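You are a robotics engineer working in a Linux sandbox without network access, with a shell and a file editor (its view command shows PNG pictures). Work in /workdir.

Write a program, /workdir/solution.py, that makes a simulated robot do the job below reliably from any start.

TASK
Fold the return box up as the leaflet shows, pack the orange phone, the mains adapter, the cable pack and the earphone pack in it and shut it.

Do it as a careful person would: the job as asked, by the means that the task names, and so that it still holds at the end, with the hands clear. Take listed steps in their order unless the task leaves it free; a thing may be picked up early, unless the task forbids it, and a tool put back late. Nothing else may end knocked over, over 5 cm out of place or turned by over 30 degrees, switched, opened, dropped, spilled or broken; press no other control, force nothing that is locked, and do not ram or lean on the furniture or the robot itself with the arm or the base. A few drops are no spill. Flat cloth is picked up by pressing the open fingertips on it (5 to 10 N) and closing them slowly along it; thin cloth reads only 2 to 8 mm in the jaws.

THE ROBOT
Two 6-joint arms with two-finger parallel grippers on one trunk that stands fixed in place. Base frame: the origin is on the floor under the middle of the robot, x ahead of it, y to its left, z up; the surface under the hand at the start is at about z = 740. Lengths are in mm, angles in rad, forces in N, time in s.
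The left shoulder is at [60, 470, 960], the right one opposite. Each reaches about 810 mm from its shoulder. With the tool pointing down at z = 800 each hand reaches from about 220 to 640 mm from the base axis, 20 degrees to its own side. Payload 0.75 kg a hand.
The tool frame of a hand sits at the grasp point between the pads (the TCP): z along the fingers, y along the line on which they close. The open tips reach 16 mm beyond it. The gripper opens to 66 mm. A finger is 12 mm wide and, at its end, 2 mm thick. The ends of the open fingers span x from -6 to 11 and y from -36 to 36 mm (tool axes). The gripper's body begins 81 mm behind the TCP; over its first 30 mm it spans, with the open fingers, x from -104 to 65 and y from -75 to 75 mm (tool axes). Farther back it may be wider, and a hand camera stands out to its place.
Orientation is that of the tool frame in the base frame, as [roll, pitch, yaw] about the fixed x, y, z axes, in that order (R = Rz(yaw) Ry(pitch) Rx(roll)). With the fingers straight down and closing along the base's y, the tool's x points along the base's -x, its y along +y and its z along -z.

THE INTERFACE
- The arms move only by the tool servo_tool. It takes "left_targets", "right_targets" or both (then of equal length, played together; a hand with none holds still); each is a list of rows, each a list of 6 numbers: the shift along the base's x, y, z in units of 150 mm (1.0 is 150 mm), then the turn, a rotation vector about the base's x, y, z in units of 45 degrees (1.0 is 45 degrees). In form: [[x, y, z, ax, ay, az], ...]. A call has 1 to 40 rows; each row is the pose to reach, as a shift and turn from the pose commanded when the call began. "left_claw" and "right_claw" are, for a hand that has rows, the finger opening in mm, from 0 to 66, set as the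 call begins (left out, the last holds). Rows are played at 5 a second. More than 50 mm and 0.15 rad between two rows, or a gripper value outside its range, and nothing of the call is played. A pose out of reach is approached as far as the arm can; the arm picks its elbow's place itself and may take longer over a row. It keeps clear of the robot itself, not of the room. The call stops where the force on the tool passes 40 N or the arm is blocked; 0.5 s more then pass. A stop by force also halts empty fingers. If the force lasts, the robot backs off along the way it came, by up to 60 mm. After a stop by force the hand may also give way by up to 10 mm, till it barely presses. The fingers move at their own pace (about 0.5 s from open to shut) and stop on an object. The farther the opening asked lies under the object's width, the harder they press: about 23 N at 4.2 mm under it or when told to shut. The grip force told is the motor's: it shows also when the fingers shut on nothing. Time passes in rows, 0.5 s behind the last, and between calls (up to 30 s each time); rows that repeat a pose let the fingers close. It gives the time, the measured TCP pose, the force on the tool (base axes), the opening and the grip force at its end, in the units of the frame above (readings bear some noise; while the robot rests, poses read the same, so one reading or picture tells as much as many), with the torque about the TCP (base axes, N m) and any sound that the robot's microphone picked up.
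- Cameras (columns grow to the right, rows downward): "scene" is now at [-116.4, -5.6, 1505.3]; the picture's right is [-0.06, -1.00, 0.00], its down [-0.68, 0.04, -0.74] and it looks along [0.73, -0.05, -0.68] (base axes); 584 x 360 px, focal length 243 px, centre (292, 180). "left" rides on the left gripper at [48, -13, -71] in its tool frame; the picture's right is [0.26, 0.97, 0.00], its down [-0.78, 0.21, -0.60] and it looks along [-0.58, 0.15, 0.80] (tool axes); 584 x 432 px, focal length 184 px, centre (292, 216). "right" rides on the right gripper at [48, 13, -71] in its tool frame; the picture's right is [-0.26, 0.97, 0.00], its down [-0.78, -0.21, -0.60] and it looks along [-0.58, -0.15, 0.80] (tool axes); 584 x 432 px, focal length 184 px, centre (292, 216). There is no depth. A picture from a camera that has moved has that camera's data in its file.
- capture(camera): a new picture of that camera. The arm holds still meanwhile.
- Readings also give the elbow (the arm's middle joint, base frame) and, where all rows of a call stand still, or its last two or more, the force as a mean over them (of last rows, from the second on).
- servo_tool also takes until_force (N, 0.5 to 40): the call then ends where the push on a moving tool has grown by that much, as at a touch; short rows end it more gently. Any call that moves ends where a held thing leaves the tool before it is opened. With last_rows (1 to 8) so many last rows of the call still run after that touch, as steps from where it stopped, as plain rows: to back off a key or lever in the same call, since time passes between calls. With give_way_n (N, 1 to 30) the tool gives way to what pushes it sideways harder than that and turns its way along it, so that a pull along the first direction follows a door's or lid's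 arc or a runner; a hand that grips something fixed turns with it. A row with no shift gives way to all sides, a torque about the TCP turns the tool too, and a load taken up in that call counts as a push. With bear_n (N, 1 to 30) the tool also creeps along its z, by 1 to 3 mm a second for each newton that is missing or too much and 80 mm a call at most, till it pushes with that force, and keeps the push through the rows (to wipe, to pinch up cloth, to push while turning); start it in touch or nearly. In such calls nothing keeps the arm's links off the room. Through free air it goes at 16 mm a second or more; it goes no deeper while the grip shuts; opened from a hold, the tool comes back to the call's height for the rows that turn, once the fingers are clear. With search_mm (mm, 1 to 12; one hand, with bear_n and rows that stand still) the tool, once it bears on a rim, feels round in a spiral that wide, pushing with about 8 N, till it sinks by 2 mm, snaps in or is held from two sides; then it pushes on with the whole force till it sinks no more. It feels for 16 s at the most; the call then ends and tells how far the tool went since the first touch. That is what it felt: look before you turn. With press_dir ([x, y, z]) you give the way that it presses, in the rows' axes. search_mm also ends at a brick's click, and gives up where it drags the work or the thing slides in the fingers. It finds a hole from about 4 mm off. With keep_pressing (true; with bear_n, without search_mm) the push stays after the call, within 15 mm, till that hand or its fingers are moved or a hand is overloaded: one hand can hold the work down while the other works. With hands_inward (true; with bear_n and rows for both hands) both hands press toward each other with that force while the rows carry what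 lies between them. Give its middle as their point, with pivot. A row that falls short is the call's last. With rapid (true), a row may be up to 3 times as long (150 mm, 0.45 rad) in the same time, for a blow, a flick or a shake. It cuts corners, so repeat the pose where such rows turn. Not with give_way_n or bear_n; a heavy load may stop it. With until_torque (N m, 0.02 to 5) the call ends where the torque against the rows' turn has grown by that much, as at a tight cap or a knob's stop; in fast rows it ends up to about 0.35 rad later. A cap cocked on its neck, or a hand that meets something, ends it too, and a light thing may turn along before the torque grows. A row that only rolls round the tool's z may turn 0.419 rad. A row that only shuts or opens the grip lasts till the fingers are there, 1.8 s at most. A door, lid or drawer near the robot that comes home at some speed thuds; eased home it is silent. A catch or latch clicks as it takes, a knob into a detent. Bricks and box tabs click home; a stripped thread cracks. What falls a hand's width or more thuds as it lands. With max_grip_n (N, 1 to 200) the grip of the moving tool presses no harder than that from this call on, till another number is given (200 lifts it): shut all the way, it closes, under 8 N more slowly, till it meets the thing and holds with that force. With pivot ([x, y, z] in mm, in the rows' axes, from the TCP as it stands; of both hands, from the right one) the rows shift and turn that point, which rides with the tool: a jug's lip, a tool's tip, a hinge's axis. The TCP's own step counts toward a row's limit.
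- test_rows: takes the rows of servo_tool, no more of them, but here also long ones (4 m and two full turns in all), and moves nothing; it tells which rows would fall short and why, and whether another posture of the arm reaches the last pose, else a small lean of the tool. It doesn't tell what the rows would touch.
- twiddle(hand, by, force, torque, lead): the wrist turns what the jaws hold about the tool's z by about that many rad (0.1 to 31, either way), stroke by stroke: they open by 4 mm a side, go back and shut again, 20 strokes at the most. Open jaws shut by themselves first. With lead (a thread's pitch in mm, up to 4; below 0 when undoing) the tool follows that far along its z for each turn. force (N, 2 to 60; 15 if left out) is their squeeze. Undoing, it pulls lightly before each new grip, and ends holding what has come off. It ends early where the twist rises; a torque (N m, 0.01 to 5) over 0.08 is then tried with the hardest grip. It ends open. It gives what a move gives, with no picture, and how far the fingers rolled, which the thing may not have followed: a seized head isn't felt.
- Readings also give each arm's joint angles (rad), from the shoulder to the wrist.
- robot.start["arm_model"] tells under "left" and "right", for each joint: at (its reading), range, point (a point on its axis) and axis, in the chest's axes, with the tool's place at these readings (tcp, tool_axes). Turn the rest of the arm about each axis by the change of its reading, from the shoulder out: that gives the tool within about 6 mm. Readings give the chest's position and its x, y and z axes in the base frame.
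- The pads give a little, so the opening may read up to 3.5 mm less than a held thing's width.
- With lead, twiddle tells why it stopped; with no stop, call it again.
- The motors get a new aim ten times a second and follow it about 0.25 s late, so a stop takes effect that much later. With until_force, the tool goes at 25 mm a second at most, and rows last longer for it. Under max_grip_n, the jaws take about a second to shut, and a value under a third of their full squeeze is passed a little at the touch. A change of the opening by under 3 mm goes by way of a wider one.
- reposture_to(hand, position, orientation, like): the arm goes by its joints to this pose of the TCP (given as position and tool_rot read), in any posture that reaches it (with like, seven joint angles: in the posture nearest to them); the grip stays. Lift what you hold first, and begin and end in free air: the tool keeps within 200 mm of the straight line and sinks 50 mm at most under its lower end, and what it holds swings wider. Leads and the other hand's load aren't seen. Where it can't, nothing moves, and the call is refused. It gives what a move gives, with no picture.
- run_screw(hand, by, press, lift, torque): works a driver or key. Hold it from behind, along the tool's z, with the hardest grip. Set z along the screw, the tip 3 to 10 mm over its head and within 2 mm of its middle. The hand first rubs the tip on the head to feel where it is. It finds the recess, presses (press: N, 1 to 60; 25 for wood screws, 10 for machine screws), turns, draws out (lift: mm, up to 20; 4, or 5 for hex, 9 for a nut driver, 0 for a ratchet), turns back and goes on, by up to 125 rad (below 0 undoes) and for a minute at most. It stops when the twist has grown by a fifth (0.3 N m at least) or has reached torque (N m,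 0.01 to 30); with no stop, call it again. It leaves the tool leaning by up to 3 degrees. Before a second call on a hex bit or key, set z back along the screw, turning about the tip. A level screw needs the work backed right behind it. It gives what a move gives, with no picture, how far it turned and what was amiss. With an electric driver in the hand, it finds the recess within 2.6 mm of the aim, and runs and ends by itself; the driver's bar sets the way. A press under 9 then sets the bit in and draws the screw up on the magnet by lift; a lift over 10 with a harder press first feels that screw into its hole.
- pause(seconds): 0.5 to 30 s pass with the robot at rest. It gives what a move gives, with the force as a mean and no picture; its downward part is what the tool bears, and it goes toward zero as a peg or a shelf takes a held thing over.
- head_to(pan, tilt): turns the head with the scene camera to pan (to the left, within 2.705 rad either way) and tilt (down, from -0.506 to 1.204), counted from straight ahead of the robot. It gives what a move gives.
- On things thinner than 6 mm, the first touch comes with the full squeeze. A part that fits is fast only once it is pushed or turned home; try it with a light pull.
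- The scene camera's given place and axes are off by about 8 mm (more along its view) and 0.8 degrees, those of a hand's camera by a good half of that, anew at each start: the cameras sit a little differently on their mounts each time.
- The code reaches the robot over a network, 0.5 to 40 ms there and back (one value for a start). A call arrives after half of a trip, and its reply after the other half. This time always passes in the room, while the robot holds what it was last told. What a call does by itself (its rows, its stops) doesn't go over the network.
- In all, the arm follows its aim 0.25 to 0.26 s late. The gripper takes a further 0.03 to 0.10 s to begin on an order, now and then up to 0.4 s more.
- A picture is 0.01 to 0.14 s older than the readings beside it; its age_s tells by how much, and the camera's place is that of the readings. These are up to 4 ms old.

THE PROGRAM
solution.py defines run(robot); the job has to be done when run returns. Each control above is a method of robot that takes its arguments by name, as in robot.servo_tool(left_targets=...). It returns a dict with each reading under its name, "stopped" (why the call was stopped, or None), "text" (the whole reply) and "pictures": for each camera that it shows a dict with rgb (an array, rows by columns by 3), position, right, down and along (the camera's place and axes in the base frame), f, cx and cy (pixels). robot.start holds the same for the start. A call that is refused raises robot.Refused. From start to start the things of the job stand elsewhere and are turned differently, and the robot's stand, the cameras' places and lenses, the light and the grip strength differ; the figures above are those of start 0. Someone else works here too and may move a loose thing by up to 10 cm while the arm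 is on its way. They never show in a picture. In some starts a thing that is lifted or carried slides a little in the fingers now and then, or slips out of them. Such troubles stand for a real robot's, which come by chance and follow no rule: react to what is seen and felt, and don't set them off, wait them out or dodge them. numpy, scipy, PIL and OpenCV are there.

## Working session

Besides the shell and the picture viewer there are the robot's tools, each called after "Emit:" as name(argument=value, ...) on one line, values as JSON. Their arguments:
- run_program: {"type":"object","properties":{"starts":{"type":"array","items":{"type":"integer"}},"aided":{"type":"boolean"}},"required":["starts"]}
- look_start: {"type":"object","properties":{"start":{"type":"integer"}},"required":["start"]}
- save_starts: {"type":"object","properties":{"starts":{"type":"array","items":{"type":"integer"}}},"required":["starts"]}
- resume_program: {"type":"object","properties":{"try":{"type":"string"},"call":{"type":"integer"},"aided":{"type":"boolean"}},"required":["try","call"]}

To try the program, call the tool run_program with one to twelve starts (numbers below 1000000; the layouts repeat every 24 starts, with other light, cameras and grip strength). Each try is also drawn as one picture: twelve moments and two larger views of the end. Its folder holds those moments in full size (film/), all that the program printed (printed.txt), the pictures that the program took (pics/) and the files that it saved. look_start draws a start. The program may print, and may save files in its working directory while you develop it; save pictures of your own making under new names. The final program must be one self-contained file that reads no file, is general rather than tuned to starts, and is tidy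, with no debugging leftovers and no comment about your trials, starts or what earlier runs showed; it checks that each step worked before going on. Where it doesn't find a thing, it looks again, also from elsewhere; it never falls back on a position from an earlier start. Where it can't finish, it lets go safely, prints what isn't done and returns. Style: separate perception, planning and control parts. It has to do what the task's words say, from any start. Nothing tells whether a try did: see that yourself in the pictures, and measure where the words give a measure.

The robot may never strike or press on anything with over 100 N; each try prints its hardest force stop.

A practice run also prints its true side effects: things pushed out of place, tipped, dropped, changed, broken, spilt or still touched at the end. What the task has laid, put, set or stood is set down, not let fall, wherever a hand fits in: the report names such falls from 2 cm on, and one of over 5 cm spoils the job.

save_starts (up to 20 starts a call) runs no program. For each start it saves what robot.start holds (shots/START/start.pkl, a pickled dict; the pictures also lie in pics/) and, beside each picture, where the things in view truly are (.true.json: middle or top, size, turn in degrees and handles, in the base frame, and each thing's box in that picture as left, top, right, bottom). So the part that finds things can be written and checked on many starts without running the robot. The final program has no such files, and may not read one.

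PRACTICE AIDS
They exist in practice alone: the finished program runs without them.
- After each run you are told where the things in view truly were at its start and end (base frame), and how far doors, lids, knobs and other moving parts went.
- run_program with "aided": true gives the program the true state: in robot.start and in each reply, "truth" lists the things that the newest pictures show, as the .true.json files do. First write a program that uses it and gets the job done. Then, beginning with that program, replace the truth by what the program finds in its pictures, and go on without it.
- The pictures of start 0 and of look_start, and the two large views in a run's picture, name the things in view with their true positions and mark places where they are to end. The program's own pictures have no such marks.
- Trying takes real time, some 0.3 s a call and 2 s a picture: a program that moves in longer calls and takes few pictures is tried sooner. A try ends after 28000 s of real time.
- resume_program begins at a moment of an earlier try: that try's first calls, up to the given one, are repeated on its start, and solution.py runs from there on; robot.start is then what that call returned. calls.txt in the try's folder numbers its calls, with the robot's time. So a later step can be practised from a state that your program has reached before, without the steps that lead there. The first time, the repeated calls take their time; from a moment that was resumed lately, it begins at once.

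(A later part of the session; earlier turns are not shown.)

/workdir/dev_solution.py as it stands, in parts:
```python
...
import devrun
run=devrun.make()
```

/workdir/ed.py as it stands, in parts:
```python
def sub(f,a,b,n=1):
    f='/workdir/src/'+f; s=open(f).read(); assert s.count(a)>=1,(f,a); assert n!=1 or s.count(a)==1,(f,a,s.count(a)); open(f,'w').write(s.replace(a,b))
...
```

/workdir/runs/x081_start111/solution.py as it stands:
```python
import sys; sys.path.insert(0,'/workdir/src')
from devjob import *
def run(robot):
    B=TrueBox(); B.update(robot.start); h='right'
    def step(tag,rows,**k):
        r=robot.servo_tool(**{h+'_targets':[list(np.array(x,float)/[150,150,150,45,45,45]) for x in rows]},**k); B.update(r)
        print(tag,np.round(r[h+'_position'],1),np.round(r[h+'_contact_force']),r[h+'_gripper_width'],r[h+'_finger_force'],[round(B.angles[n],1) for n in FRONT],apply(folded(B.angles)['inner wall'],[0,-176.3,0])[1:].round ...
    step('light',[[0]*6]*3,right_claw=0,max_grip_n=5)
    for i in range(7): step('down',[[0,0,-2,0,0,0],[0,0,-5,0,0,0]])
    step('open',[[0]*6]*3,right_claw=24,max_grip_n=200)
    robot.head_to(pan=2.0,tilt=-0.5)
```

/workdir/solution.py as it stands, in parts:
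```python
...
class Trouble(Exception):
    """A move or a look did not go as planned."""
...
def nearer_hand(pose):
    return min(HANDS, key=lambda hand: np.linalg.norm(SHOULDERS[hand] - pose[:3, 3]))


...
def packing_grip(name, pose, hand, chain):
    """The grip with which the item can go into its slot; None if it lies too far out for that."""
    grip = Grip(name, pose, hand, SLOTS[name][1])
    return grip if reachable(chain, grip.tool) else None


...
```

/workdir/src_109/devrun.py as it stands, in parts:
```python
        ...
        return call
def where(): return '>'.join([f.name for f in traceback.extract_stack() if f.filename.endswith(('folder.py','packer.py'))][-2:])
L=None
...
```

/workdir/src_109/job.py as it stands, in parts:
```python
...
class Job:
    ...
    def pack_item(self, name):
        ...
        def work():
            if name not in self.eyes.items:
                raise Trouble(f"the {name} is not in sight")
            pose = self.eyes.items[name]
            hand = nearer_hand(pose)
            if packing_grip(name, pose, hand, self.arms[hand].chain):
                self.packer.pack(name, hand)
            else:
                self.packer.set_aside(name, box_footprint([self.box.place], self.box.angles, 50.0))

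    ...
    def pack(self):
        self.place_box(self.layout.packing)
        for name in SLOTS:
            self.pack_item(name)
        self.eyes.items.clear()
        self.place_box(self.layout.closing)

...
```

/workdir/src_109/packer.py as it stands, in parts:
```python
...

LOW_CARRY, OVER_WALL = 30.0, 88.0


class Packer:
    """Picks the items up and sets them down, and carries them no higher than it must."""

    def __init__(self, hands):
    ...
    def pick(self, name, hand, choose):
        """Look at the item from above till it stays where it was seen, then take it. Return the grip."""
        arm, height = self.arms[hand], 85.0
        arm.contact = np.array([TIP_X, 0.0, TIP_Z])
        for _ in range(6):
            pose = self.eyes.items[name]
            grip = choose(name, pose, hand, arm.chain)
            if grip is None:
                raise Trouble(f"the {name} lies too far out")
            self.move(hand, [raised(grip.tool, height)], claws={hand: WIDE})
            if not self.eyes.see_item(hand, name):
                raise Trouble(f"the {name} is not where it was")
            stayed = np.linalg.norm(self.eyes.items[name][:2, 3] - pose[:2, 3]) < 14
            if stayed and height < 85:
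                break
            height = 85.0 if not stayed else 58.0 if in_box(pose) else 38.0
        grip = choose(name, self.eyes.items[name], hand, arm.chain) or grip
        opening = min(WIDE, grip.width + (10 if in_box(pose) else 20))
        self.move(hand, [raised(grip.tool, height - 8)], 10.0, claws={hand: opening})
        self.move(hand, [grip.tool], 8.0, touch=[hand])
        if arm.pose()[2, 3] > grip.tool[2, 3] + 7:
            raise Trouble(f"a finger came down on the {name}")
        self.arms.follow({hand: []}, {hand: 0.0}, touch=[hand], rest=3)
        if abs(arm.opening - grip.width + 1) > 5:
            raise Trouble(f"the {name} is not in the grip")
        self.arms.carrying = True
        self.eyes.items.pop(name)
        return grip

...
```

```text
truly, at the start (base frame, mm): return box middle [466.0, 14.0, 741.0], turned 176.0 degrees; orange phone middle [505.0, 328.0, 748.0], turned -56.0 degrees; return box inside top [466.0, 12.0, 743.0], turned 176.0 degrees; mains adapter middle [366.0, 284.0, 751.0], turned -82.0 degrees; cable pack middle [621.0, -261.0, 750.0], turned -107.0 degrees; earphone pack middle [500.0, -359.0, 749.0], turned 30.0 degrees; return box right lid wing middle [340.0, -173.0, 741.0], turned to 0.0 degrees (shut 90.0, open 0.0); return box right front ear middle [349.0, 122.0, 741.0], turned to -0.0 degrees (shut 90.0, open 0.0); return box lid middle [453.0, -178.0, 741.0], turned to 0.0 degrees (shut 90.0, open 0.0); return box right back ear middle [336.0, -76.0, 741.0], turned to 0.0 degrees (shut 90.0, open 0.0); return box inner wall middle [476.0, 168.0, 741.0], turned to -0.0 degrees (shut 90.0, open 0.0); return box wall top middle [474.0, 141.0, 741.0], turned to -0.0 degrees (shut 90.0, open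 0.0); return box lid flap middle [447.0, -267.0, 741.0], turned to 0.0 degrees (shut 90.0, open 0.0); return box back wall middle [459.0, -84.0, 741.0], turned to -0.0 degrees (shut 90.0, open 0.0); return box front wall middle [472.0, 113.0, 741.0], turned to -0.0 degrees (shut 90.0, open 0.0); return box right side middle [342.0, 22.0, 741.0], turned to 0.0 degrees (shut 90.0, open 0.0)
truly, at the end (base frame, mm): return box middle [412.0, 1.0, 741.0], turned -177.0 degrees; white plug middle [360.0, 463.0, 744.0], turned 0.0 degrees; blue plug middle [450.0, 478.0, 744.0], turned 0.0 degrees; return box wall top middle [408.0, 72.0, 791.0], turned to 83.2 degrees (shut 90.0, open 0.0); return box front wall middle [408.0, 76.0, 766.0], turned to 89.5 degrees (shut 90.0, open 0.0); return box back wall middle [416.0, -74.0, 766.0], turned to 87.5 degrees (shut 90.0, open 0.0); return box inner wall middle [409.0, 69.0, 767.0], turned to 96.0 degrees (shut 90.0, open 0.0); return box lid flap middle [409.0, 64.0, 769.0], turned to 86.6 degrees (shut 90.0, open 0.0)
truly, parts that move: return box right lid wing turns from 90 (shut) to 0 (open) degrees: 0 at the start, 0 to 172 on the way, 100.3 at the end; return box right front ear turns from 90 (shut) to 0 (open) degrees: -0 at the start, -41 to 148.2 on the way, 89.6 at the end; return box lid turns from 90 (shut) to 0 (open) degrees: 0 at the start, -0.5 to 93.1 on the way, 93.1 at the end; return box right back ear turns from 90 (shut) to 0 (open) degrees: 0 at the start, -41 to 152.5 on the way, 89.4 at the end; return box inner wall turns from 90 (shut) to 0 (open) degrees: -0 at the start, -0 to 109.7 on the way, 96 at the end; return box wall top turns from 90 (shut) to 0 (open) degrees: -0 at the start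, -0 to 97.6 on the way, 83.2 at the end; return box lid flap turns from 90 (shut) to 0 (open) degrees: 0 at the start, 0 to 121.9 on the way, 86.6 at the end; return box back wall turns from 90 (shut) to 0 (open) degrees: -0 at the start, -0.7 to 90.5 on the way, 87.5 at the end
The box is folded, packed and shut.

start 375: the program ran to its end; ended at 1231 s after 809 calls; force stops 0; side effects: none; picture: runs/109_start375/film.png
truly, at the start (base frame, mm): return box middle [398.0, -25.0, 741.0], turned 9.0 degrees; orange phone middle [464.0, 307.0, 748.0], turned -92.0 degrees; return box inside top [397.0, -23.0, 743.0], turned 9.0 degrees; mains adapter middle [344.0, 356.0, 751.0], turned 96.0 degrees; cable pack middle [437.0, -404.0, 750.0], turned -6.0 degrees; earphone pack middle [316.0, -311.0, 749.0], turned 17.0 degrees; return box left front ear middle [291.0, -143.0, 741.0], turned to -0.0 degrees (shut 90.0, open 0.0); return box front wall middle [413.0, -123.0, 741.0], turned to -0.0 degrees (shut 90.0, open 0.0); return box left back ear middle [261.0, 53.0, 741.0], turned to 0.0 degrees (shut 90.0, open 0.0); return box wall top middle [417.0, -150.0, 741.0], turned to -0.0 degrees (shut 90.0, open 0.0); return box left side middle [276.0, -44.0, 741.0], turned to 0.0 degrees (shut 90.0, open 0.0); return box inner wall middle [421.0, -177.0, 741.0], turned to 0.0 degrees (shut 90.0, open 0.0); return box left lid wing middle [256.0, 151.0, 741.0], turned to 0.0 degrees (shut 90.0, open 0.0); return box back wall middle [383.0, 72.0, 741.0], turned to -0.0 degrees (shut 90.0, open 0.0); return box lid middle [368.0, 165.0, 741.0], turned to 0.0 degrees (shut 90.0, open 0.0); return box right front ear middle [535.0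, -105.0, 741.0], turned to -0.0 degrees (shut 90.0, open 0.0)
truly, at the end (base frame, mm): return box middle [376.0, -4.0, 741.0], turned -1.0 degrees; orange phone middle [404.0, -22.0, 751.0], turned -92.0 degrees; return box inside top [376.0, -3.0, 743.0], turned -1.0 degrees; mains adapter middle [322.0, -25.0, 754.0], turned 87.0 degrees; cable pack middle [418.0, 38.0, 753.0], turned 173.0 degrees; earphone pack middle [337.0, 35.0, 752.0], turned 178.0 degrees; blue plug middle [350.0, 478.0, 744.0], turned 0.0 degrees; white plug middle [260.0, 463.0, 744.0], turned 0.0 degrees; black plug middle [305.0, 675.0, 745.0], turned 0.0 degrees; return box wall top middle [374.0, -75.0, 791.0], turned to 80.3 degrees (shut 90.0, open 0.0); return box front wall middle [374.0, -79.0, 766.0], turned to 89.5 degrees (shut 90.0, open 0.0); return box left front ear middle [304.0, -73.0, 766.0], turned to 89.6 degrees (shut 90.0, open 0.0); return box inner wall middle [374.0, -72.0, 768.0], turned to 98.7 degrees (shut 90.0, open 0.0); return box lid flap middle [374.0, -67.0, 772.0], turned to 87.8 degrees (shut 90.0, open 0.0); return box back wall middle [378.0, 71.0, 766.0], turned to 87.5 degrees (shut 90.0, open 0.0); return box left back ear middle [306.0, 68.0, 766.0], turned to 90.3 degrees (shut 90.0, open 0.0)
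truly, parts that move: return box left front ear turns from 90 (shut) to 0 (open) degrees: -0 at the start, -27.9 to 144.8 on the way, 89.6 at the end; return box front wall turns from 90 (shut) to 0 (open) degrees: -0 at the start, -0.1 to 91.4 on the way, 89.5 at the end; return box left back ear turns from 90 (shut) to 0 (open) degrees: 0 at the start, -27.9 to 156.1 on the way, 90.3 at the end; return box wall top turns from 90 (shut) to 0 (open) degrees: -0 at the start, -0 to 96.3 on the way, 80.3 at the end; return box left side turns from 90 (shut) to 0 (open) degrees: 0 at the start, 0 to 146.5 on the way, 89.4 at the end; return box inner wall turns from 90 (shut) to 0 (open) degrees: 0 at the start, 0 to 108.9 on the way, 98.7 at the end; return box left lid wing turns from 90 (shut) to 0 (open) degrees: 0 at the start, 0 to 172 on the way, 100.7 at the end; return box back wall turns from 90 (shut) to 0 (open) degrees: -0 at the start, -0.7 to 90.6 on the way, 87.5 at the end
The box is folded, packed and shut.

start 376: the program ran to its end; ended at 1099 s after 714 calls; force stops 0; side effects: none; picture: runs/109_start376/film.png
truly, at the start (base frame, mm): return box middle [431.0, -62.0, 741.0], turned -168.0 degrees; orange phone middle [480.0, 218.0, 748.0], turned 98.0 degrees; return box inside top [431.0, -64.0, 743.0], turned -168.0 degrees; mains adapter middle [717.0, 221.0, 751.0], turned 128.0 degrees; cable pack middle [409.0, -435.0, 750.0], turned -44.0 degrees; earphone pack middle [313.0, -386.0, 749.0], turned 146.0 degrees; return box inner wall middle [398.0, 89.0, 741.0], turned to -0.0 degrees (shut 90.0, open 0.0); return box wall top middle [404.0, 62.0, 741.0], turned to -0.0 degrees (shut 90.0, open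 0.0); return box front wall middle [410.0, 35.0, 741.0], turned to -0.0 degrees (shut 90.0, open 0.0); return box right back ear middle [331.0, -184.0, 741.0], turned to 0.0 degrees (shut 90.0, open 0.0); return box right front ear middle [289.0, 9.0, 741.0], turned to -0.0 degrees (shut 90.0, open 0.0); return box right lid wing middle [362.0, -277.0, 741.0], turned to 0.0 degrees (shut 90.0, open 0.0); return box back wall middle [452.0, -158.0, 741.0], turned to -0.0 degrees (shut 90.0, open 0.0); return box lid middle [472.0, -250.0, 741.0], turned to 0.0 degrees (shut 90.0, open 0.0); return box right side middle [310.0, -88.0, 741.0], turned to 0.0 degrees (shut 90.0, open 0.0); return box left front ear middle [530.0, 62.0, 741.0], turned to -0.0 degrees (shut 90.0, open 0.0)
truly, at the end (base frame, mm): return box middle [383.0, 4.0, 741.0], turned 180.0 degrees; white plug middle [310.0, 413.0, 744.0], turned 0.0 degrees; blue plug middle [400.0, 428.0, 744.0], turned 0.0 degrees; black plug middle [355.0, 625.0, 745.0], turned 0.0 degrees; return box wall top middle [383.0, 75.0, 791.0], turned to 82.0 degrees (shut 90.0, open 0.0); return box front wall middle [383.0, 79.0, 766.0], turned to 89.5 degrees (shut 90.0, open 0.0); return box inner wall middle [383.0, 71.0, 767.0], turned to 97.1 degrees (shut 90.0, open 0.0); return box lid flap middle [383.0, 67.0, 769.0], turned to 86.7 degrees (shut 90.0, open 0.0); return box back wall middle [382.0, -71.0, 766.0], turned to 87.5 degrees (shut 90.0, open 0.0)
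truly, parts that move: return box inner wall turns from 90 (shut) to 0 (open) degrees: -0 at the start, -0 to 109.8 on the way, 97.1 at the end; return box wall top turns from 90 (shut) to 0 (open) degrees: -0 at the start, -0 to 97.6 on the way, 82 at the end; return box front wall turns from 90 (shut) to 0 (open) degrees: -0 at the start, -0.1 to 91.2 on the way, 89.5 at the end; return box right back ear turns from 90 (shut) to 0 (open) degrees: 0 at the start, -27.9 to 153.7 on the way, 89.4 at the end; return box right front ear turns from 90 (shut) to 0 (open) degrees: -0 at the start, -27.9 to 145.4 on the way, 89.6 at the end; return box right lid wing turns from 90 (shut) to 0 (open) degrees: 0 at the start, 0 to 172 on the way, 100.2 at the end; return box back wall turns from 90 (shut) to 0 (open) degrees: -0 at the start, -0.8 to 90.5 on the way, 87.5 at the end; return box lid turns from 90 (shut) to 0 (open) degrees: 0 at the start, -0.4 to 93 on the way, 93 at the end
The box is folded, packed and shut.

start 377: the program ran to its end; ended at 1155 s after 748 calls; force stops 1, the hardest at 40 N; side effects: none; picture: runs/109_start377/film.png
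truly, at the start (base frame, mm): return box middle [438.0, -52.0, 741.0], turned -179.0 degrees; orange phone middle [459.0, 386.0, 748.0], turned 0.0 degrees; return box inside top [438.0, -54.0, 743.0], turned -179.0 degrees; mains adapter middle [450.0, 195.0, 751.0], turned 27.0 degrees; cable pack middle [666.0, -358.0, 750.0], turned -104.0 degrees; earphone pack middle [326.0, -403.0, 749.0], turned -54.0 degrees; return box right back ear middle [316.0, -153.0, 741.0], turned to 0.0 degrees (shut 90.0, open 0.0); return box right lid wing middle [329.0, -249.0, 741.0], turned to 0.0 degrees (shut 90.0, open 0.0); return box back wall middle [440.0, -151.0, 741.0], turned to -0.0 degrees (shut 90.0, open 0.0); return box lid middle [442.0, -244.0, 741.0], turned to 0.0 degrees (shut 90.0, open 0.0); return box right front ear middle [312.0, 46.0, 741.0], turned to -0.0 degrees (shut 90.0, open 0.0); return box inner wall middle [435.0, 102.0, 741.0], turned to -0.0 degrees (shut 90.0, open 0.0); return box wall top middle [435.0, 75.0, 741.0], turned to -0.0 degrees (shut 90.0, open 0.0); return box right side middle [314.0, -54.0, 741.0], turned to 0.0 degrees (shut 90.0, open 0.0); return box front wall middle [436.0, 47.0, 741.0], turned to -0.0 degrees (shut 90.0, open 0.0); return box lid flap middle [444.0, -333.0, 741.0], turned to 0.0 degrees (shut 90.0, open 0.0)
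truly, at the end (base frame, mm): return box middle [378.0, 3.0, 741.0], turned -179.0 degrees; white plug middle [310.0, 463.0, 744.0], turned 0.0 degrees; blue plug middle [400.0, 478.0, 744.0], turned 0.0 degrees; black plug middle [355.0, 675.0, 745.0], turned 0.0 degrees; return box wall top middle [377.0, 74.0, 791.0], turned to 81.9 degrees (shut 90.0, open 0.0); return box front wall middle [377.0, 77.0, 766.0], turned to 89.5 degrees (shut 90.0, open 0.0); return box inner wall middle [377.0, 70.0, 767.0], turned to 97.2 degrees (shut 90.0, open 0.0); return box back wall middle [379.0, -72.0, 766.0], turned to 87.6 degrees (shut 90.0, open 0.0)
truly, parts that move: return box right back ear turns from 90 (shut) to 0 (open) degrees: 0 at the start, -22.4 to 154.9 on the way, 89.4 at the end; return box right lid wing turns from 90 (shut) to 0 (open) degrees: 0 at the start, 0 to 172 on the way, 99.9 at the end; return box back wall turns from 90 (shut) to 0 (open) degrees: -0 at the start, -0.5 to 90.5 on the way, 87.6 at the end; return box lid turns from 90 (shut) to 0 (open) degrees: 0 at the start, -0.8 to 94.1 on the way, 94 at the end; return box right front ear turns from 90 (shut) to 0 (open) degrees: -0 at the start, -22.4 to 147.6 on the way, 89.6 at the end; return box inner wall turns from 90 (shut) to 0 (open) degrees: -0 at the start, -0 to 103.4 on the way, 97.2 at the end; return box wall top turns from 90 (shut) to 0 (open) degrees: -0 at the start, -0 to 96.5 on the way, 81.9 at the end; return box right side turns from 90 (shut) to 0 (open) degrees: 0 at the start, 0 to 144.3 on the way, 89.6 at the end
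Trouble while trying to lock the front wall: stopped in row 1 (left hand): the force on the tool passed its limit at 40 N (the readings are from after the stop); the commanded pose is now the measured one
The box is folded, packed and shut.

start 378: the program ran to its end; ended at 1218 s after 799 calls; force stops 1, the hardest at 40 N; side effects: none; picture: runs/109_start378/film.png
truly, at the start (base frame, mm): return box middle [423.0, 3.0, 741.0], turned 168.0 degrees; orange phone middle [430.0, 389.0, 748.0], turned 111.0 degrees; return box inside top [423.0, 2.0, 743.0], turned 168.0 degrees; mains adapter middle [307.0, 276.0, 751.0], turned -128.0 degrees; cable pack middle [585.0, -371.0, 750.0], turned 100.0 degrees; earphone pack middle [308.0, -388.0, 749.0], turned -4.0 degrees; return box lid middle [384.0, -185.0, 741.0], turned to 0.0 degrees (shut 90.0, open 0.0); return box lid flap middle [365.0, -272.0, 741.0], turned to 0.0 degrees (shut 90.0, open 0.0); return box back wall middle [403.0, -93.0, 741.0], turned to -0.0 degrees (shut 90.0, open 0.0); return box right lid wing middle [272.0, -164.0, 741.0], turned to 0.0 degrees (shut 90.0, open 0.0); return box left lid wing middle [494.0, -211.0, 741.0], turned to 0.0 degrees (shut 90.0, open 0.0); return box right back ear middle [282.0, -67.0, 741.0], turned to 0.0 degrees (shut 90.0, open 0.0); return box left back ear middle [524.0, -118.0, 741.0], turned to 0.0 degrees (shut 90.0, open 0.0); return box right front ear middle [323.0, 127.0, 741.0], turned to -0.0 degrees (shut 90.0, open 0.0); return box right side middle [302.0, 29.0, 741.0], turned to 0.0 degrees (shut 90.0, open 0.0); return box left side middle [544.0, -22.0, 741.0], turned to 0.0 degrees (shut 90.0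, open 0.0)
truly, at the end (base frame, mm): return box middle [382.0, -3.0, 741.0], turned -178.0 degrees; white plug middle [310.0, 463.0, 744.0], turned 0.0 degrees; blue plug middle [400.0, 478.0, 744.0], turned 0.0 degrees; black plug middle [355.0, 675.0, 745.0], turned 0.0 degrees; return box wall top middle [380.0, 68.0, 791.0], turned to 81.4 degrees (shut 90.0, open 0.0); return box front wall middle [380.0, 72.0, 766.0], turned to 89.5 degrees (shut 90.0, open 0.0); return box back wall middle [384.0, -78.0, 766.0], turned to 87.5 degrees (shut 90.0, open 0.0); return box inner wall middle [380.0, 65.0, 767.0], turned to 97.6 degrees (shut 90.0, open 0.0); return box lid flap middle [380.0, 60.0, 769.0], turned to 86.6 degrees (shut 90.0, open 0.0)
truly, parts that move: return box lid turns from 90 (shut) to 0 (open) degrees: 0 at the start, -0.5 to 93.3 on the way, 93.1 at the end; return box lid flap turns from 90 (shut) to 0 (open) degrees: 0 at the start, 0 to 141.3 on the way, 86.6 at the end; return box back wall turns from 90 (shut) to 0 (open) degrees: -0 at the start, -0.5 to 90.5 on the way, 87.5 at the end; return box right lid wing turns from 90 (shut) to 0 (open) degrees: 0 at the start, 0 to 172 on the way, 100.4 at the end; return box left lid wing turns from 90 (shut) to 0 (open) degrees: 0 at the start, 0 to 172 on the way, 99.9 at the end; return box right back ear turns from 90 (shut) to 0 (open) degrees: 0 at the start, -29.7 to 155.7 on the way, 89.4 at the end; return box left back ear turns from 90 (shut) to 0 (open) degrees: 0 at the start, -23.9 to 155.8 on the way, 89.4 at the end; return box right front ear turns from 90 (shut) to 0 (open) degrees: -0 at the start, -29.8 to 145.7 on the way, 89.6 at the end
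Trouble while trying to fold in the front ears: stopped in row 3 (left hand): the force on the tool passed its limit at 40 N (the readings are from after the stop); the commanded pose is now the measured one
Trouble while trying to pack the orange phone: stopped in row 14 (left hand): the held thing left the tool; the commanded pose is now the measured one
Trouble while trying to pack the orange phone: stopped in row 13 (left hand): the held thing left the tool; the commanded pose is now the measured one
The box is folded, packed and shut.

start 379: the program ran to its end; ended at 1139 s after 734 calls; force stops 0; side effects: none; picture: runs/109_start379/film.png
truly, at the start (base frame, mm): return box middle [325.0, 61.0, 741.0], turned 173.0 degrees; orange phone middle [591.0, 261.0, 748.0], turned -160.0 degrees; return box inside top [325.0, 59.0, 743.0], turned 173.0 degrees; mains adapter middle [424.0, 353.0, 751.0], turned -64.0 degrees; cable pack middle [494.0, -326.0, 750.0], turned -177.0 degrees; earphone pack middle [362.0, -357.0, 749.0], turned -104.0 degrees; return box front wall middle [338.0, 159.0, 741.0], turned to -0.0 degrees (shut 90.0, open 0.0); return box wall top middle [341.0, 187.0, 741.0], turned to -0.0 degrees (shut 90.0, open 0.0); return box inner wall middle [345.0, 214.0, 741.0], turned to -0.0 degrees (shut 90.0, open 0.0); return box back wall middle [313.0, -37.0, 741.0], turned to -0.0 degrees (shut 90.0, open 0.0); return box right front ear middle [215.0, 176.0, 741.0], turned to -0.0 degrees (shut 90.0, open 0.0); return box lid middle [301.0, -130.0, 741.0], turned to 0.0 degrees (shut 90.0, open 0.0); return box right side middle [203.0, 76.0, 741.0], turned to 0.0 degrees (shut 90.0, open 0.0); return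 box right lid wing middle [189.0, -119.0, 741.0], turned to 0.0 degrees (shut 90.0, open 0.0); return box right back ear middle [191.0, -21.0, 741.0], turned to 0.0 degrees (shut 90.0, open 0.0); return box left front ear middle [460.0, 145.0, 741.0], turned to -0.0 degrees (shut 90.0, open 0.0)
truly, at the end (base frame, mm): return box middle [373.0, 6.0, 741.0], turned -178.0 degrees; blue plug middle [300.0, 478.0, 744.0], turned 0.0 degrees; black plug middle [255.0, 675.0, 745.0], turned 0.0 degrees; return box wall top middle [371.0, 77.0, 791.0], turned to 81.8 degrees (shut 90.0, open 0.0); return box front wall middle [371.0, 80.0, 766.0], turned to 89.5 degrees (shut 90.0, open 0.0); return box inner wall middle [372.0, 73.0, 767.0], turned to 97.3 degrees (shut 90.0, open 0.0); return box lid flap middle [372.0, 69.0, 771.0], turned to 87.3 degrees (shut 90.0, open 0.0); return box back wall middle [375.0, -69.0, 766.0], turned to 87.4 degrees (shut 90.0, open 0.0)
truly, parts that move: return box front wall turns from 90 (shut) to 0 (open) degrees: -0 at the start, -0.1 to 90.9 on the way, 89.5 at the end; return box wall top turns from 90 (shut) to 0 (open) degrees: -0 at the start, -0 to 97.5 on the way, 81.8 at the end; return box inner wall turns from 90 (shut) to 0 (open) degrees: -0 at the start, -0 to 108.8 on the way, 97.3 at the end; return box back wall turns from 90 (shut) to 0 (open) degrees: -0 at the start, -0.6 to 90.5 on the way, 87.4 at the end; return box right front ear turns from 90 (shut) to 0 (open) degrees: -0 at the start, -28.2 to 148.4 on the way, 89.6 at the end; return box lid turns from 90 (shut) to 0 (open) degrees: 0 at the start, -0.5 to 92.7 on the way, 92.3 at the end; return box right side turns from 90 (shut) to 0 (open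) degrees: 0 at the start, 0 to 146.9 on the way, 89.4 at the end; return box right lid wing turns from 90 (shut) to 0 (open) degrees: 0 at the start, 0 to 172 on the way, 100.2 at the end
The box is folded, packed and shut.
```

```bash
cd /workdir; ls runs/109_start373/pics/*.png | tail -22 | xargs -n1 basename | tr '\n' ' '; echo; echo; ls runs/109_start372/pics/*.png | tail -40 | xargs -n1 basename | tr '\n' ' '; echo; grep -n "capture" runs/109_start372/calls.txt | tail -36 | awk '{printf "%s ", $1"/"$2}'; echo; grep -n "def roll_over" -B22 -A62 src/plan.py
```

```text
633_scene.png 635_right.png 637_right.png 642_right.png 648_right.png 651_scene.png 653_right.png 659_scene.png 661_right.png 667_scene.png 669_right.png 675_scene.png 677_right.png 683_scene.png 685_right.png 691_scene.png 693_right.png 699_scene.png 701_right.png 707_scene.png 709_right.png 715_scene.png 

037_left.png 053_scene.png 057_left.png 071_scene.png 086_left.png 107_left.png 130_left.png 139_left.png 145_scene.png 160_right.png 180_right.png 200_right.png 219_right.png 238_right.png 258_right.png 277_right.png 285_right.png 291_scene.png 305_right.png 319_right.png 323_right.png 336_right.png 342_scene.png 358_left.png 371_left.png 374_left.png 387_left.png 393_left.png 400_left.png 405_scene.png 418_left.png 437_left.png 460_left.png 535_scene.png 548_left.png 618_scene.png 630_left.png 672_scene.png 684_left.png 753_scene.png 
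70:70/102.7 88:88/126.6 108:108/152.0 115:115/170.5 120:120/179.9 134:134/199.0 152:152/221.1 170:170/244.0 187:187/267.2 205:205/290.7 223:223/313.8 241:241/337.9 248:248/357.4 253:253/366.8 267:267/385.8 280:280/404.9 283:283/408.8 296:296/428.1 301:301/437.3 317:317/457.7 329:329/475.9 332:332/480.0 344:344/498.6 350:350/508.5 356:356/518.8 361:361/527.7 374:374/544.8 392:392/568.6 414:414/597.3 486:486/693.8 499:499/713.7 567:567/800.4 579:579/819.6 620:620/864.7 632:632/883.4 699:699/968.4 
135-    return rows
136-
137-
138-def side_push(side):
139-    """Shut fingers push a side wall upright from outside."""
140-    sign = SIDES[side]
141-    return [Stance((sign * x, -35, 38), (0, -25), EY) for x in (128, 120, 112, 106, 102, 100)]
142-
143-
144-def on_inner_wall(keys):
145-    """The inner fingertip bears on the inner wall, so far from its crease; the outer one backs the front wall."""
146-    stances = []
147-    for *angles, radius in blend(keys, 8.0):
148-        place, slope = folded(dict(zip(FRONT, angles)))["inner wall"], sum(angles) - 180
149-        tip = apply(place, [0, -130 - radius, -HALF_CARD]) - np.interp(slope, [-45, 0], [2, 0]) * EY
150-        lean = np.interp(slope, [0, 60], [26, 2]) if radius > 31 else 26.0
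151-        opening = 52.0 if radius < 31 or slope < 0 else 4 * np.ceil((tip[1] + 77) / np.cos(np.radians(lean)) / 4)
152-        force = 75 / (radius + 7) if angles[0] > 86 else 2.5 * (len(stances) > 0)
153-        stances.append(Stance(tip, (0, -lean), EX, EY, opening, force * place[:3, 2]))
154-    return stances
155-
156-
157:def roll_over(rest):
158-    """Roll the inner wall over the ears.
159-
160-    Bearing far from the creases spares the front wall; but if the wall top's crease is not the more bent of the two,
161-    it only gives when the finger bears close by.
162-    """
163-    wall, top = rest[0], min(0.4 * (rest[1] + rest[2]), 15.0)
164-    inner = rest[1] + rest[2] - top
165-    close = np.interp(rest[1] - rest[2], [-30, -5, 6], [3, 13, 26])
166-    return on_inner_wall([(wall, top, inner, close), (88, top + 6, inner, close), (89, 48, inner + 2, close),
167-                          (89, 54, inner + 4, 32), (89, 92, min(inner + 8, 50), 32), (89, 95, 55, 32)])
168-
169-
170-def roll_again(wall):
171-    """With the inner wall over the ears already, the outer fingertip raises the front wall and the inner comes down."""
172-    places = [folded({"front wall": angle})["front wall"] for (angle,) in blend([[wall - 6], [89]], 5.0)]
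173-    rows = [Stance(apply(place, [0, -109, -HALF_CARD]), (0, -42), EX, -EY, 62.0, 2.0 * place[:3, 2])
174-            for place in places]
175-    rows += [rows[-1].but(lean=(0, -lean), opening=opening) for lean, opening in ((34, 56.0), (26, 50.0), (20, 44.0))]
176-    return rows + on_inner_wall([(89, 55, 60, 32), (89, 75, 55, 37), (89, 95, 55, 40)])
177-
178-
179-def reach_behind(top):
180-    """The inner fingertip slides down the inner wall to the base, just beyond the wall's lower edge."""
181-    return [Stance((0, y, z), (0, 3), EX, EY, 32.0) for y, z in ((-48, 17), (-47, 12), (-46, 7), (-46, 3)) if z < top]
182-
183-
184-def pinch_wall():
185-    """The outer finger stays on the front wall while the inner one draws the tabs over the base."""
186-    keys = ((26, 3), (22, 3), (18, 6), (14, 10), (10, 15), (10, 20))
187-    return [Stance((0, -76, z), (0, 3), EX, -EY, opening) for opening, z in keys]
188-
189-
190-def wall_grip(opening=34.0):
191-    """The fingers astride the finished front wall, which serves as a handle."""
192-    return Stance((0, -70.5, 24), (5, 0), EX, opening=opening, fixed=True)
193-
194-
195-def lid_point(back, lid, x, along, depth=-HALF_CARD):
196-    """A point so far along the lid from its hinge, and so deep under its middle plane."""
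197-    return apply(folded({"back wall": back, "lid": lid})["lid"], [x, 123 + along, depth])
198-
199-
200-def on_flap(back, flap, opening, pull=0.0):
201-    """The fingers astride the flap; a pull keeps the lid in line with the back wall."""
202-    place = folded({"back wall": back, "flap": flap})["flap"]
203-    tip = apply(place, [0, 276, 0]) + pull * rot([np.radians(back), 0, 0])[:, 1]
204-    return Stance(tip, (8, 90 - back - flap), EX, opening=opening)
205-
206-
207-def push_lid(keys, along=122.0):
208-    """Shut fingers push the lid's back through the given angles of the back wall and the lid."""
209-    return [Stance(lid_point(b, l, 0, along, -5.0), (0, 44), EY) for b, l in blend(keys, 7.0)]
210-
211-
212-def tip_lid(wall, lid):
213-    """Raise the back wall and tip the lid over. Pushed high up, a bent lid would land its wings on the ears."""
214-    if lid > 30:
215-        keys = ((wall - 6, lid, 8), (92, lid, 8), (91, lid + 6, 30), (90, 62, 55), (89, 67, 55))
216-    else:
217-        keys = ((wall - 6, lid, 110), (92, 24, 110), (92, 30, 90), (91, 38, 90), (91, 45, 70), (90, 52, 55),
218-                (89, 67, 55))
219-    scale = np.array([1, 1, 0.4])
```

```bash
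cd /workdir && sed -n 52,128p src/layout.py
```

```text
    def work_area(self):
        """The ground that the blank and the fingers will sweep."""
        way = box_footprint(slide_path(self.box.place, self.home, 25.0), {}, 8.0)
        return way | box_footprint([self.home], {}, 26.0) | box_footprint([self.lid], FOLDED, 36.0)


def slide_path(start, goal, step):
    move = difference(goal, start)
    count = int((np.linalg.norm(move[:3]) + 200 * abs(move[5])) / step) + 1
    return [displaced(start, move * (k + 1) / count) for k in range(count)]


def nearer_hand(pose):
    return min(HANDS, key=lambda hand: np.linalg.norm(SHOULDERS[hand] - pose[:3, 3]))


def toward_shoulder(pose, hand):
    """The same item's frame, with its x on the shoulder's side."""
    return pose if pose[:2, 0] @ (SHOULDERS[hand] - pose[:3, 3])[:2] > 0 else pose @ upright(0, 0, np.pi, 0)


def reachable(chain, pose, spare=12.0, bend=0.25):
    return all(chain.spare_reach(p) > spare and chain.wrist_bend(p) > bend for p in (pose, raised(pose, 50)))


class Grip:
    """A way to take an item: the tool's pose, and the item's pose once the fingers have squared it."""

    def __init__(self, name, pose, hand, along, lean=(GRIP_LEAN, 0.0), twist=0.0, endwise=False):
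        self.name, self.hand = name, hand
        self.width = ITEMS[name][0 if endwise else 1]
        quarter = upright(0, 0, np.pi / 2 * endwise, 0)
        held = toward_shoulder(pose @ quarter, hand) @ turn_about((along, 0, 0), UP * np.radians(twist))
        height = GRIP_HEIGHT + self.width / 2 * np.sin(np.radians(abs(lean[1]))) * 0.7
        self.tool = Stance((along, 0, height), lean, EX, fixed=True).pose(held, hand)[0]
        self.item = held @ inverse(quarter)
        self.in_hand = inverse(self.tool) @ self.item

    def tool_for(self, pose):
        return pose @ inverse(self.in_hand)

    def fingertips(self, tool, opening):
        return apply(tool, block((-6, 14), (-opening / 2 - 6, opening / 2 + 6), TIP_Z))


def packing_grip(name, pose, hand, chain):
    """The grip with which the item can go into its slot; None if it lies too far out for that."""
    grip = Grip(name, pose, hand, SLOTS[name][1])
    return grip if reachable(chain, grip.tool) else None


def any_grip(name, pose, hand, chain):
    """The most upright grip that the arm reaches."""
    length = ITEMS[name][0]
    ways = [(lean + 1.5 * abs(twist) + 3 * abs(tilt) + along + 12 * endwise, along, (lean, tilt), twist, endwise)
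            for lean in (8, 20, 32, 44) for tilt in (0, -9, 9) for twist in (0, -14, 14, -26, 26)
            for endwise in ((False, True) if length < 56 else (False,))
            for along in (0.0, ITEMS[name][endwise] / 2 - 12)]
    for spare in (12.0, 3.0):
        for _, *way in sorted(ways):
            grip = Grip(name, pose, hand, *way)
            if reachable(chain, grip.tool, spare):
                return grip
    return None


def free_spot(grip, free, bare, chain):
    """The nearest pose for a held item that lies on free ground and from which it can be packed later."""
    room, finger_room = clearance(free), clearance(bare)
    length, width, _ = ITEMS[grip.name]
    outline = block(np.linspace(-length / 2, length / 2, 5), (-width / 2, width / 2), 0)
    cells = GROUND[room > width / 2][::2]
    spots = [(np.linalg.norm(cell - grip.item[:2, 3]) + 25 * abs(turn), *cell, turn)
             for cell in cells for turn in np.radians(np.arange(-90, 91, 22.5))]
    for margin in (14.0, 5.0):
        for _, x, y, turn in sorted(spots)[:12000]:
```

```bash
cd /workdir && python - <<'EOF'
from ed import *
sub('packer.py','''LOW_CARRY, OVER_WALL = 30.0, 88.0
''','''LOW_CARRY, OVER_WALL = 30.0, 88.0


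class TooFar(Trouble):
    """The arm does not reach the item with the wanted grip."""
''')
sub('packer.py','raise Trouble(f"the {name} lies too far out")','raise TooFar(f"the {name} lies too far out")')
sub('job.py','''            pose = self.eyes.items[name]
            hand = nearer_hand(pose)
            if packing_grip(name, pose, hand, self.arms[hand].chain):
                self.packer.pack(name, hand)
            else:
''','''            try:
                self.packer.pack(name, nearer_hand(self.eyes.items[name]))
            except TooFar:
''')
import cv2,numpy as np
d='runs/109_start372/pics/'
ims=[cv2.imread(d+n+'.png') for n in ('418_left','437_left','460_left','548_left','630_left','684_left')]
sc=[cv2.resize(cv2.imread(d+n+'.png')[130:260,220:395],(584,432),interpolation=cv2.INTER_CUBIC) for n in ('535_scene','618_scene','672_scene')]
cv2.imwrite('v/a.png',np.vstack([np.hstack(ims[:3]),np.hstack(ims[3:]),np.hstack(sc)]))
EOF
cp dev_solution.py solution.py && sed -i "s/devrun.make()/devrun.make('fold_front')/" solution.py
```

```text
(no output)
```

View /workdir/v/a.png

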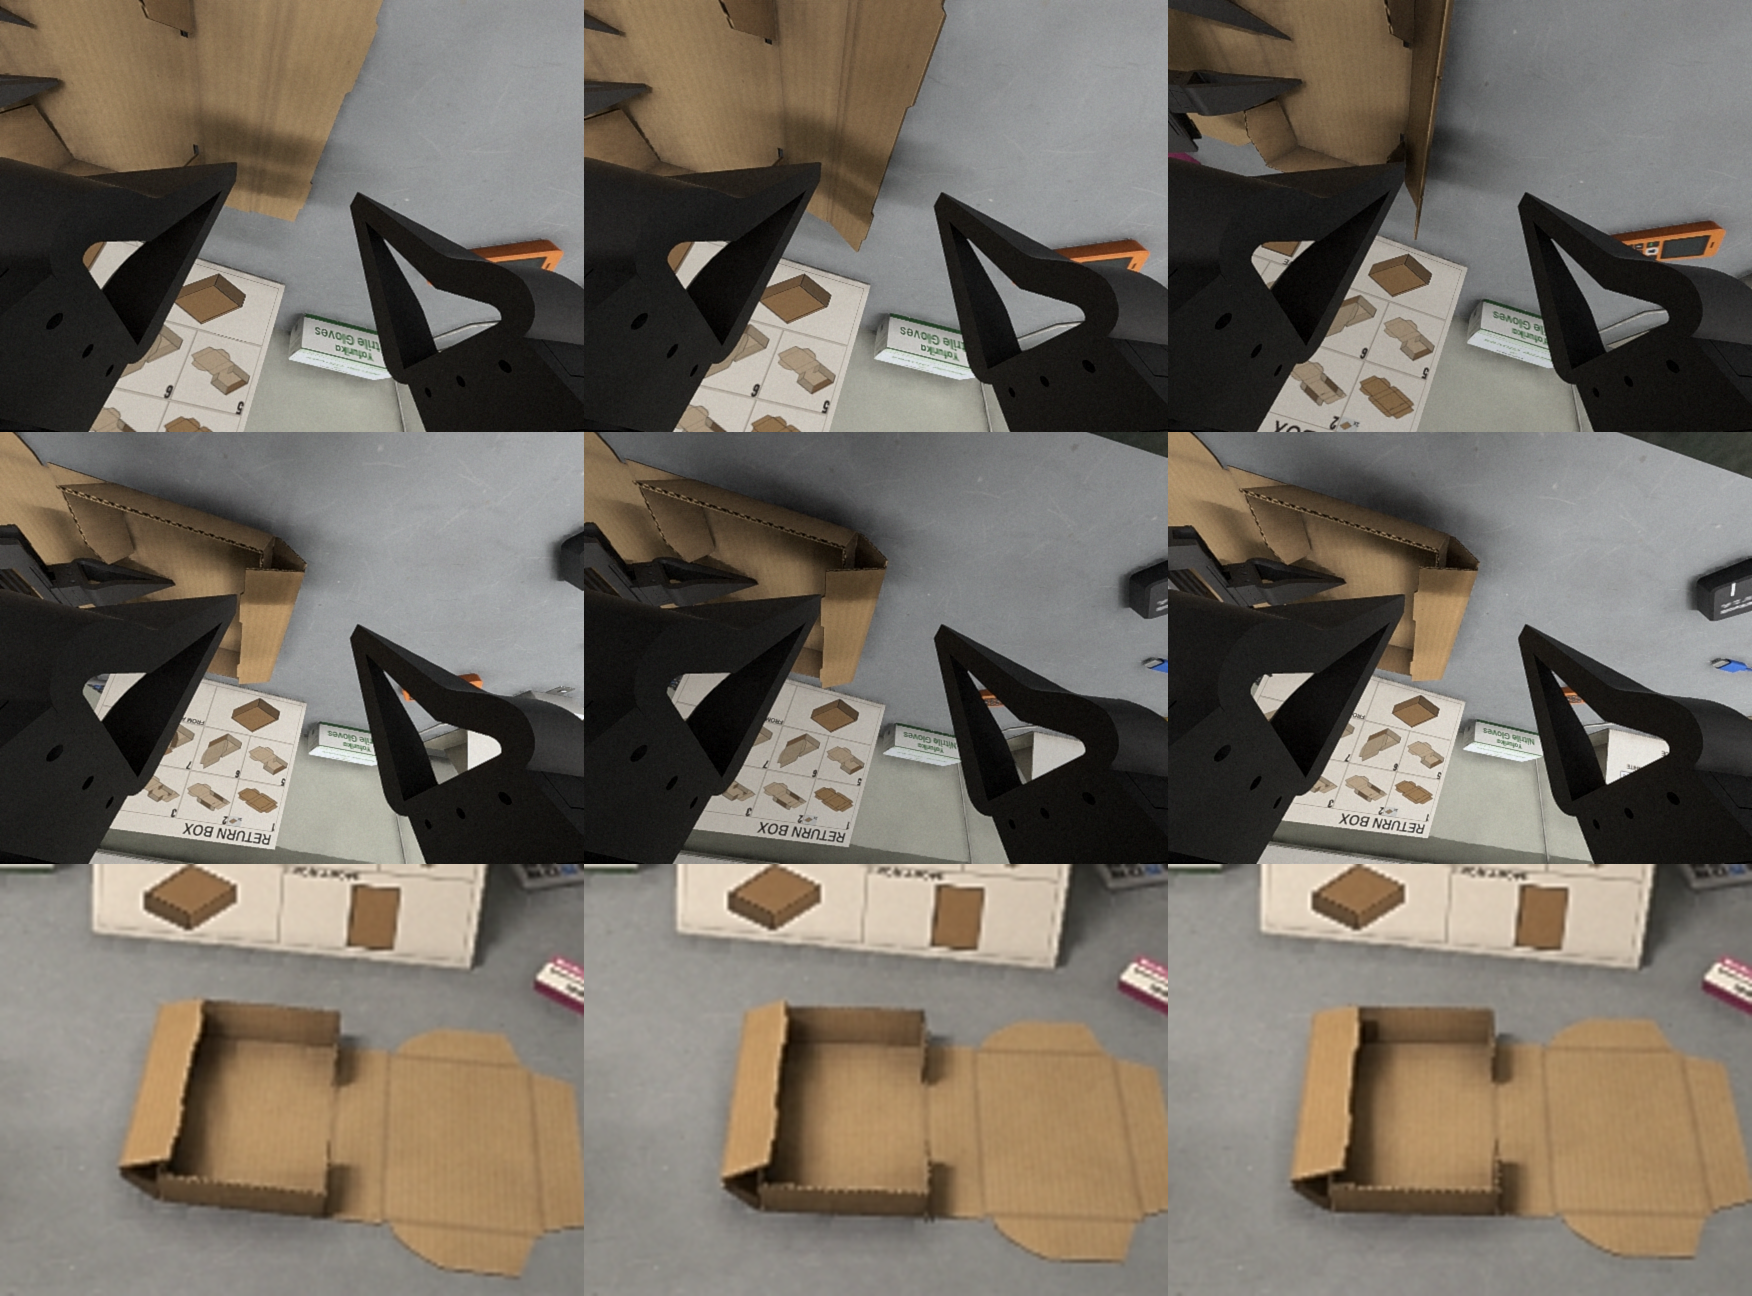

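Emit:
run_program(starts=[372], aided=true)

```text
start 372: the program ran to its end; ended at 548 s after 379 calls; force stops 0; side effects: none; picture: runs/110_start372/film.png
truly, at the start (base frame, mm): return box middle [412.0, 16.0, 741.0], turned 176.0 degrees; orange phone middle [540.0, 376.0, 748.0], turned 36.0 degrees; return box inside top [412.0, 14.0, 743.0], turned 176.0 degrees; mains adapter middle [314.0, 347.0, 751.0], turned -36.0 degrees; cable pack middle [347.0, -368.0, 750.0], turned 95.0 degrees; earphone pack middle [602.0, -343.0, 749.0], turned -130.0 degrees; return box right front ear middle [296.0, 124.0, 741.0], turned to -0.0 degrees (shut 90.0, open 0.0); return box wall top middle [421.0, 142.0, 741.0], turned to -0.0 degrees (shut 90.0, open 0.0); return box front wall middle [419.0, 114.0, 741.0], turned to -0.0 degrees (shut 90.0, open 0.0); return box inner wall middle [423.0, 169.0, 741.0], turned to -0.0 degrees (shut 90.0, open 0.0); return box right side middle [288.0, 25.0, 741.0], turned to 0.0 degrees (shut 90.0, open 0.0); return box right back ear middle [281.0, -73.0, 741.0], turned to 0.0 degrees (shut 90.0, open 0.0); return box right lid wing middle [284.0, -171.0, 741.0], turned to 0.0 degrees (shut 90.0, open 0.0); return box back wall middle [404.0, -83.0, 741.0], turned to -0.0 degrees (shut 90.0, open 0.0); return box lid middle [397.0, -176.0, 741.0], turned to 0.0 degrees (shut 90.0, open 0.0); return box left front ear middle [542.0, 106.0, 741.0], turned to -0.0 degrees (shut 90.0, open 0.0)
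truly, at the end (base frame, mm): return box middle [432.0, -6.0, 742.0], turned 178.0 degrees; orange phone middle [540.0, 376.0, 748.0], turned 36.0 degrees; return box inside top [432.0, -8.0, 743.0], turned 178.0 degrees; cable pack middle [347.0, -368.0, 750.0], turned 95.0 degrees; earphone pack middle [602.0, -343.0, 749.0], turned -130.0 degrees; return box lid flap middle [421.0, -287.0, 742.0], turned to 0.2 degrees (shut 90.0, open 0.0); return box right lid wing middle [312.0, -197.0, 742.0], turned to 0.1 degrees (shut 90.0, open 0.0); return box lid middle [425.0, -198.0, 742.0], turned to -0.0 degrees (shut 90.0, open 0.0); return box left lid wing middle [538.0, -205.0, 742.0], turned to 0.2 degrees (shut 90.0, open 0.0); return box back wall middle [428.0, -105.0, 742.0], turned to -0.0 degrees (shut 90.0, open 0.0); return box right back ear middle [357.0, -73.0, 767.0], turned to 90.9 degrees (shut 90.0, open 0.0); return box right front ear middle [364.0, 68.0, 767.0], turned to 89.6 degrees (shut 90.0, open 0.0); return box wall top middle [435.0, 65.0, 791.0], turned to 82.9 degrees (shut 90.0, open 0.0); return box front wall middle [435.0, 68.0, 766.0], turned to 89.4 degrees (shut 90.0, open 0.0); return box inner wall middle [435.0, 61.0, 767.0], turned to 96.2 degrees (shut 90.0, open 0.0); return box left back ear middle [501.0, -80.0, 767.0], turned to 89.4 degrees (shut 90.0, open 0.0)
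truly, parts that move: return box right front ear turns from 90 (shut) to 0 (open) degrees: -0 at the start, -27.9 to 148.7 on the way, 89.6 at the end; return box wall top turns from 90 (shut) to 0 (open) degrees: -0 at the start, -0 to 96.4 on the way, 82.9 at the end; return box front wall turns from 90 (shut) to 0 (open) degrees: -0 at the start, -0.1 to 91.6 on the way, 89.4 at the end; return box inner wall turns from 90 (shut) to 0 (open) degrees: -0 at the start, -0 to 109.5 on the way, 96.2 at the end; return box right side turns from 90 (shut) to 0 (open) degrees: 0 at the start, 0 to 146.4 on the way, 88.8 at the end; return box right back ear turns from 90 (shut) to 0 (open) degrees: 0 at the start, -27.9 to 157.7 on the way, 90.9 at the end; return box right lid wing turns from 90 (shut) to 0 (open) degrees: 0 at the start, 0 to 0.1 on the way, 0.1 at the end; return box back wall turns from 90 (shut) to 0 (open) degrees: -0 at the start, -1.8 to 1.6 on the way, -0 at the end
```

```bash
cd /workdir && cp fallback_104.py solution.py; awk '/== fold_ears/{f=1} f' runs/110_start372/out.txt | cut -c1-200 | head -50
```

```text
== fold_ears call 274 clock 414 [429 -9 178.0] NS85? NFE86? NBE91 FS86? FFE87? FBE90?
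- lock the front wall @274
  286l 26/1.00 e4,-2,-0.3 see_edge
  303l 26/0.96 e5,-3,-0.2 FW10:8 WT17:24~3 IW5:2~4 see_edge
  324l 86/0.99 e5,-4,-0.4 FW50:45 FBE90:87 fold_front
  !351 STOP stopped in row 1 (left hand): the held thing left the tool; the commanded pose is now the  fold_front>roll_front
  !358 STOP stopped in row 1 (left hand): the held thing left the tool; the commanded pose is now the  fold_front>draw_tabs
  !361 STOP stopped in row 1 (left hand): the held thing left the tool; the commanded pose is now the  fold_front>draw_tabs
  !368 heard click, click seat_tabs>drag_tabs
  378s 329/0.90 e4,-2,-0.8 FW89?:90 WT83?:87 IW96?:99 NS89?:87 NFE90:87 FS89?:93 FFE90?:89 
== fold_front call 378 clock 545 [432 -6 177.8] FW89? WT83? IW96? NS89? NFE90 NBE91 FS89? FFE90? FBE89?
END [432 -6 177.8] FW89? WT83? IW96? NS89? NFE90 NBE91 FS89? FFE90? FBE89?
END ora[ -94. -386.    6.] mai[ 131. -348.   10.] cab[ 71. 365.   8.] ear[-183.  330.    8.]
```

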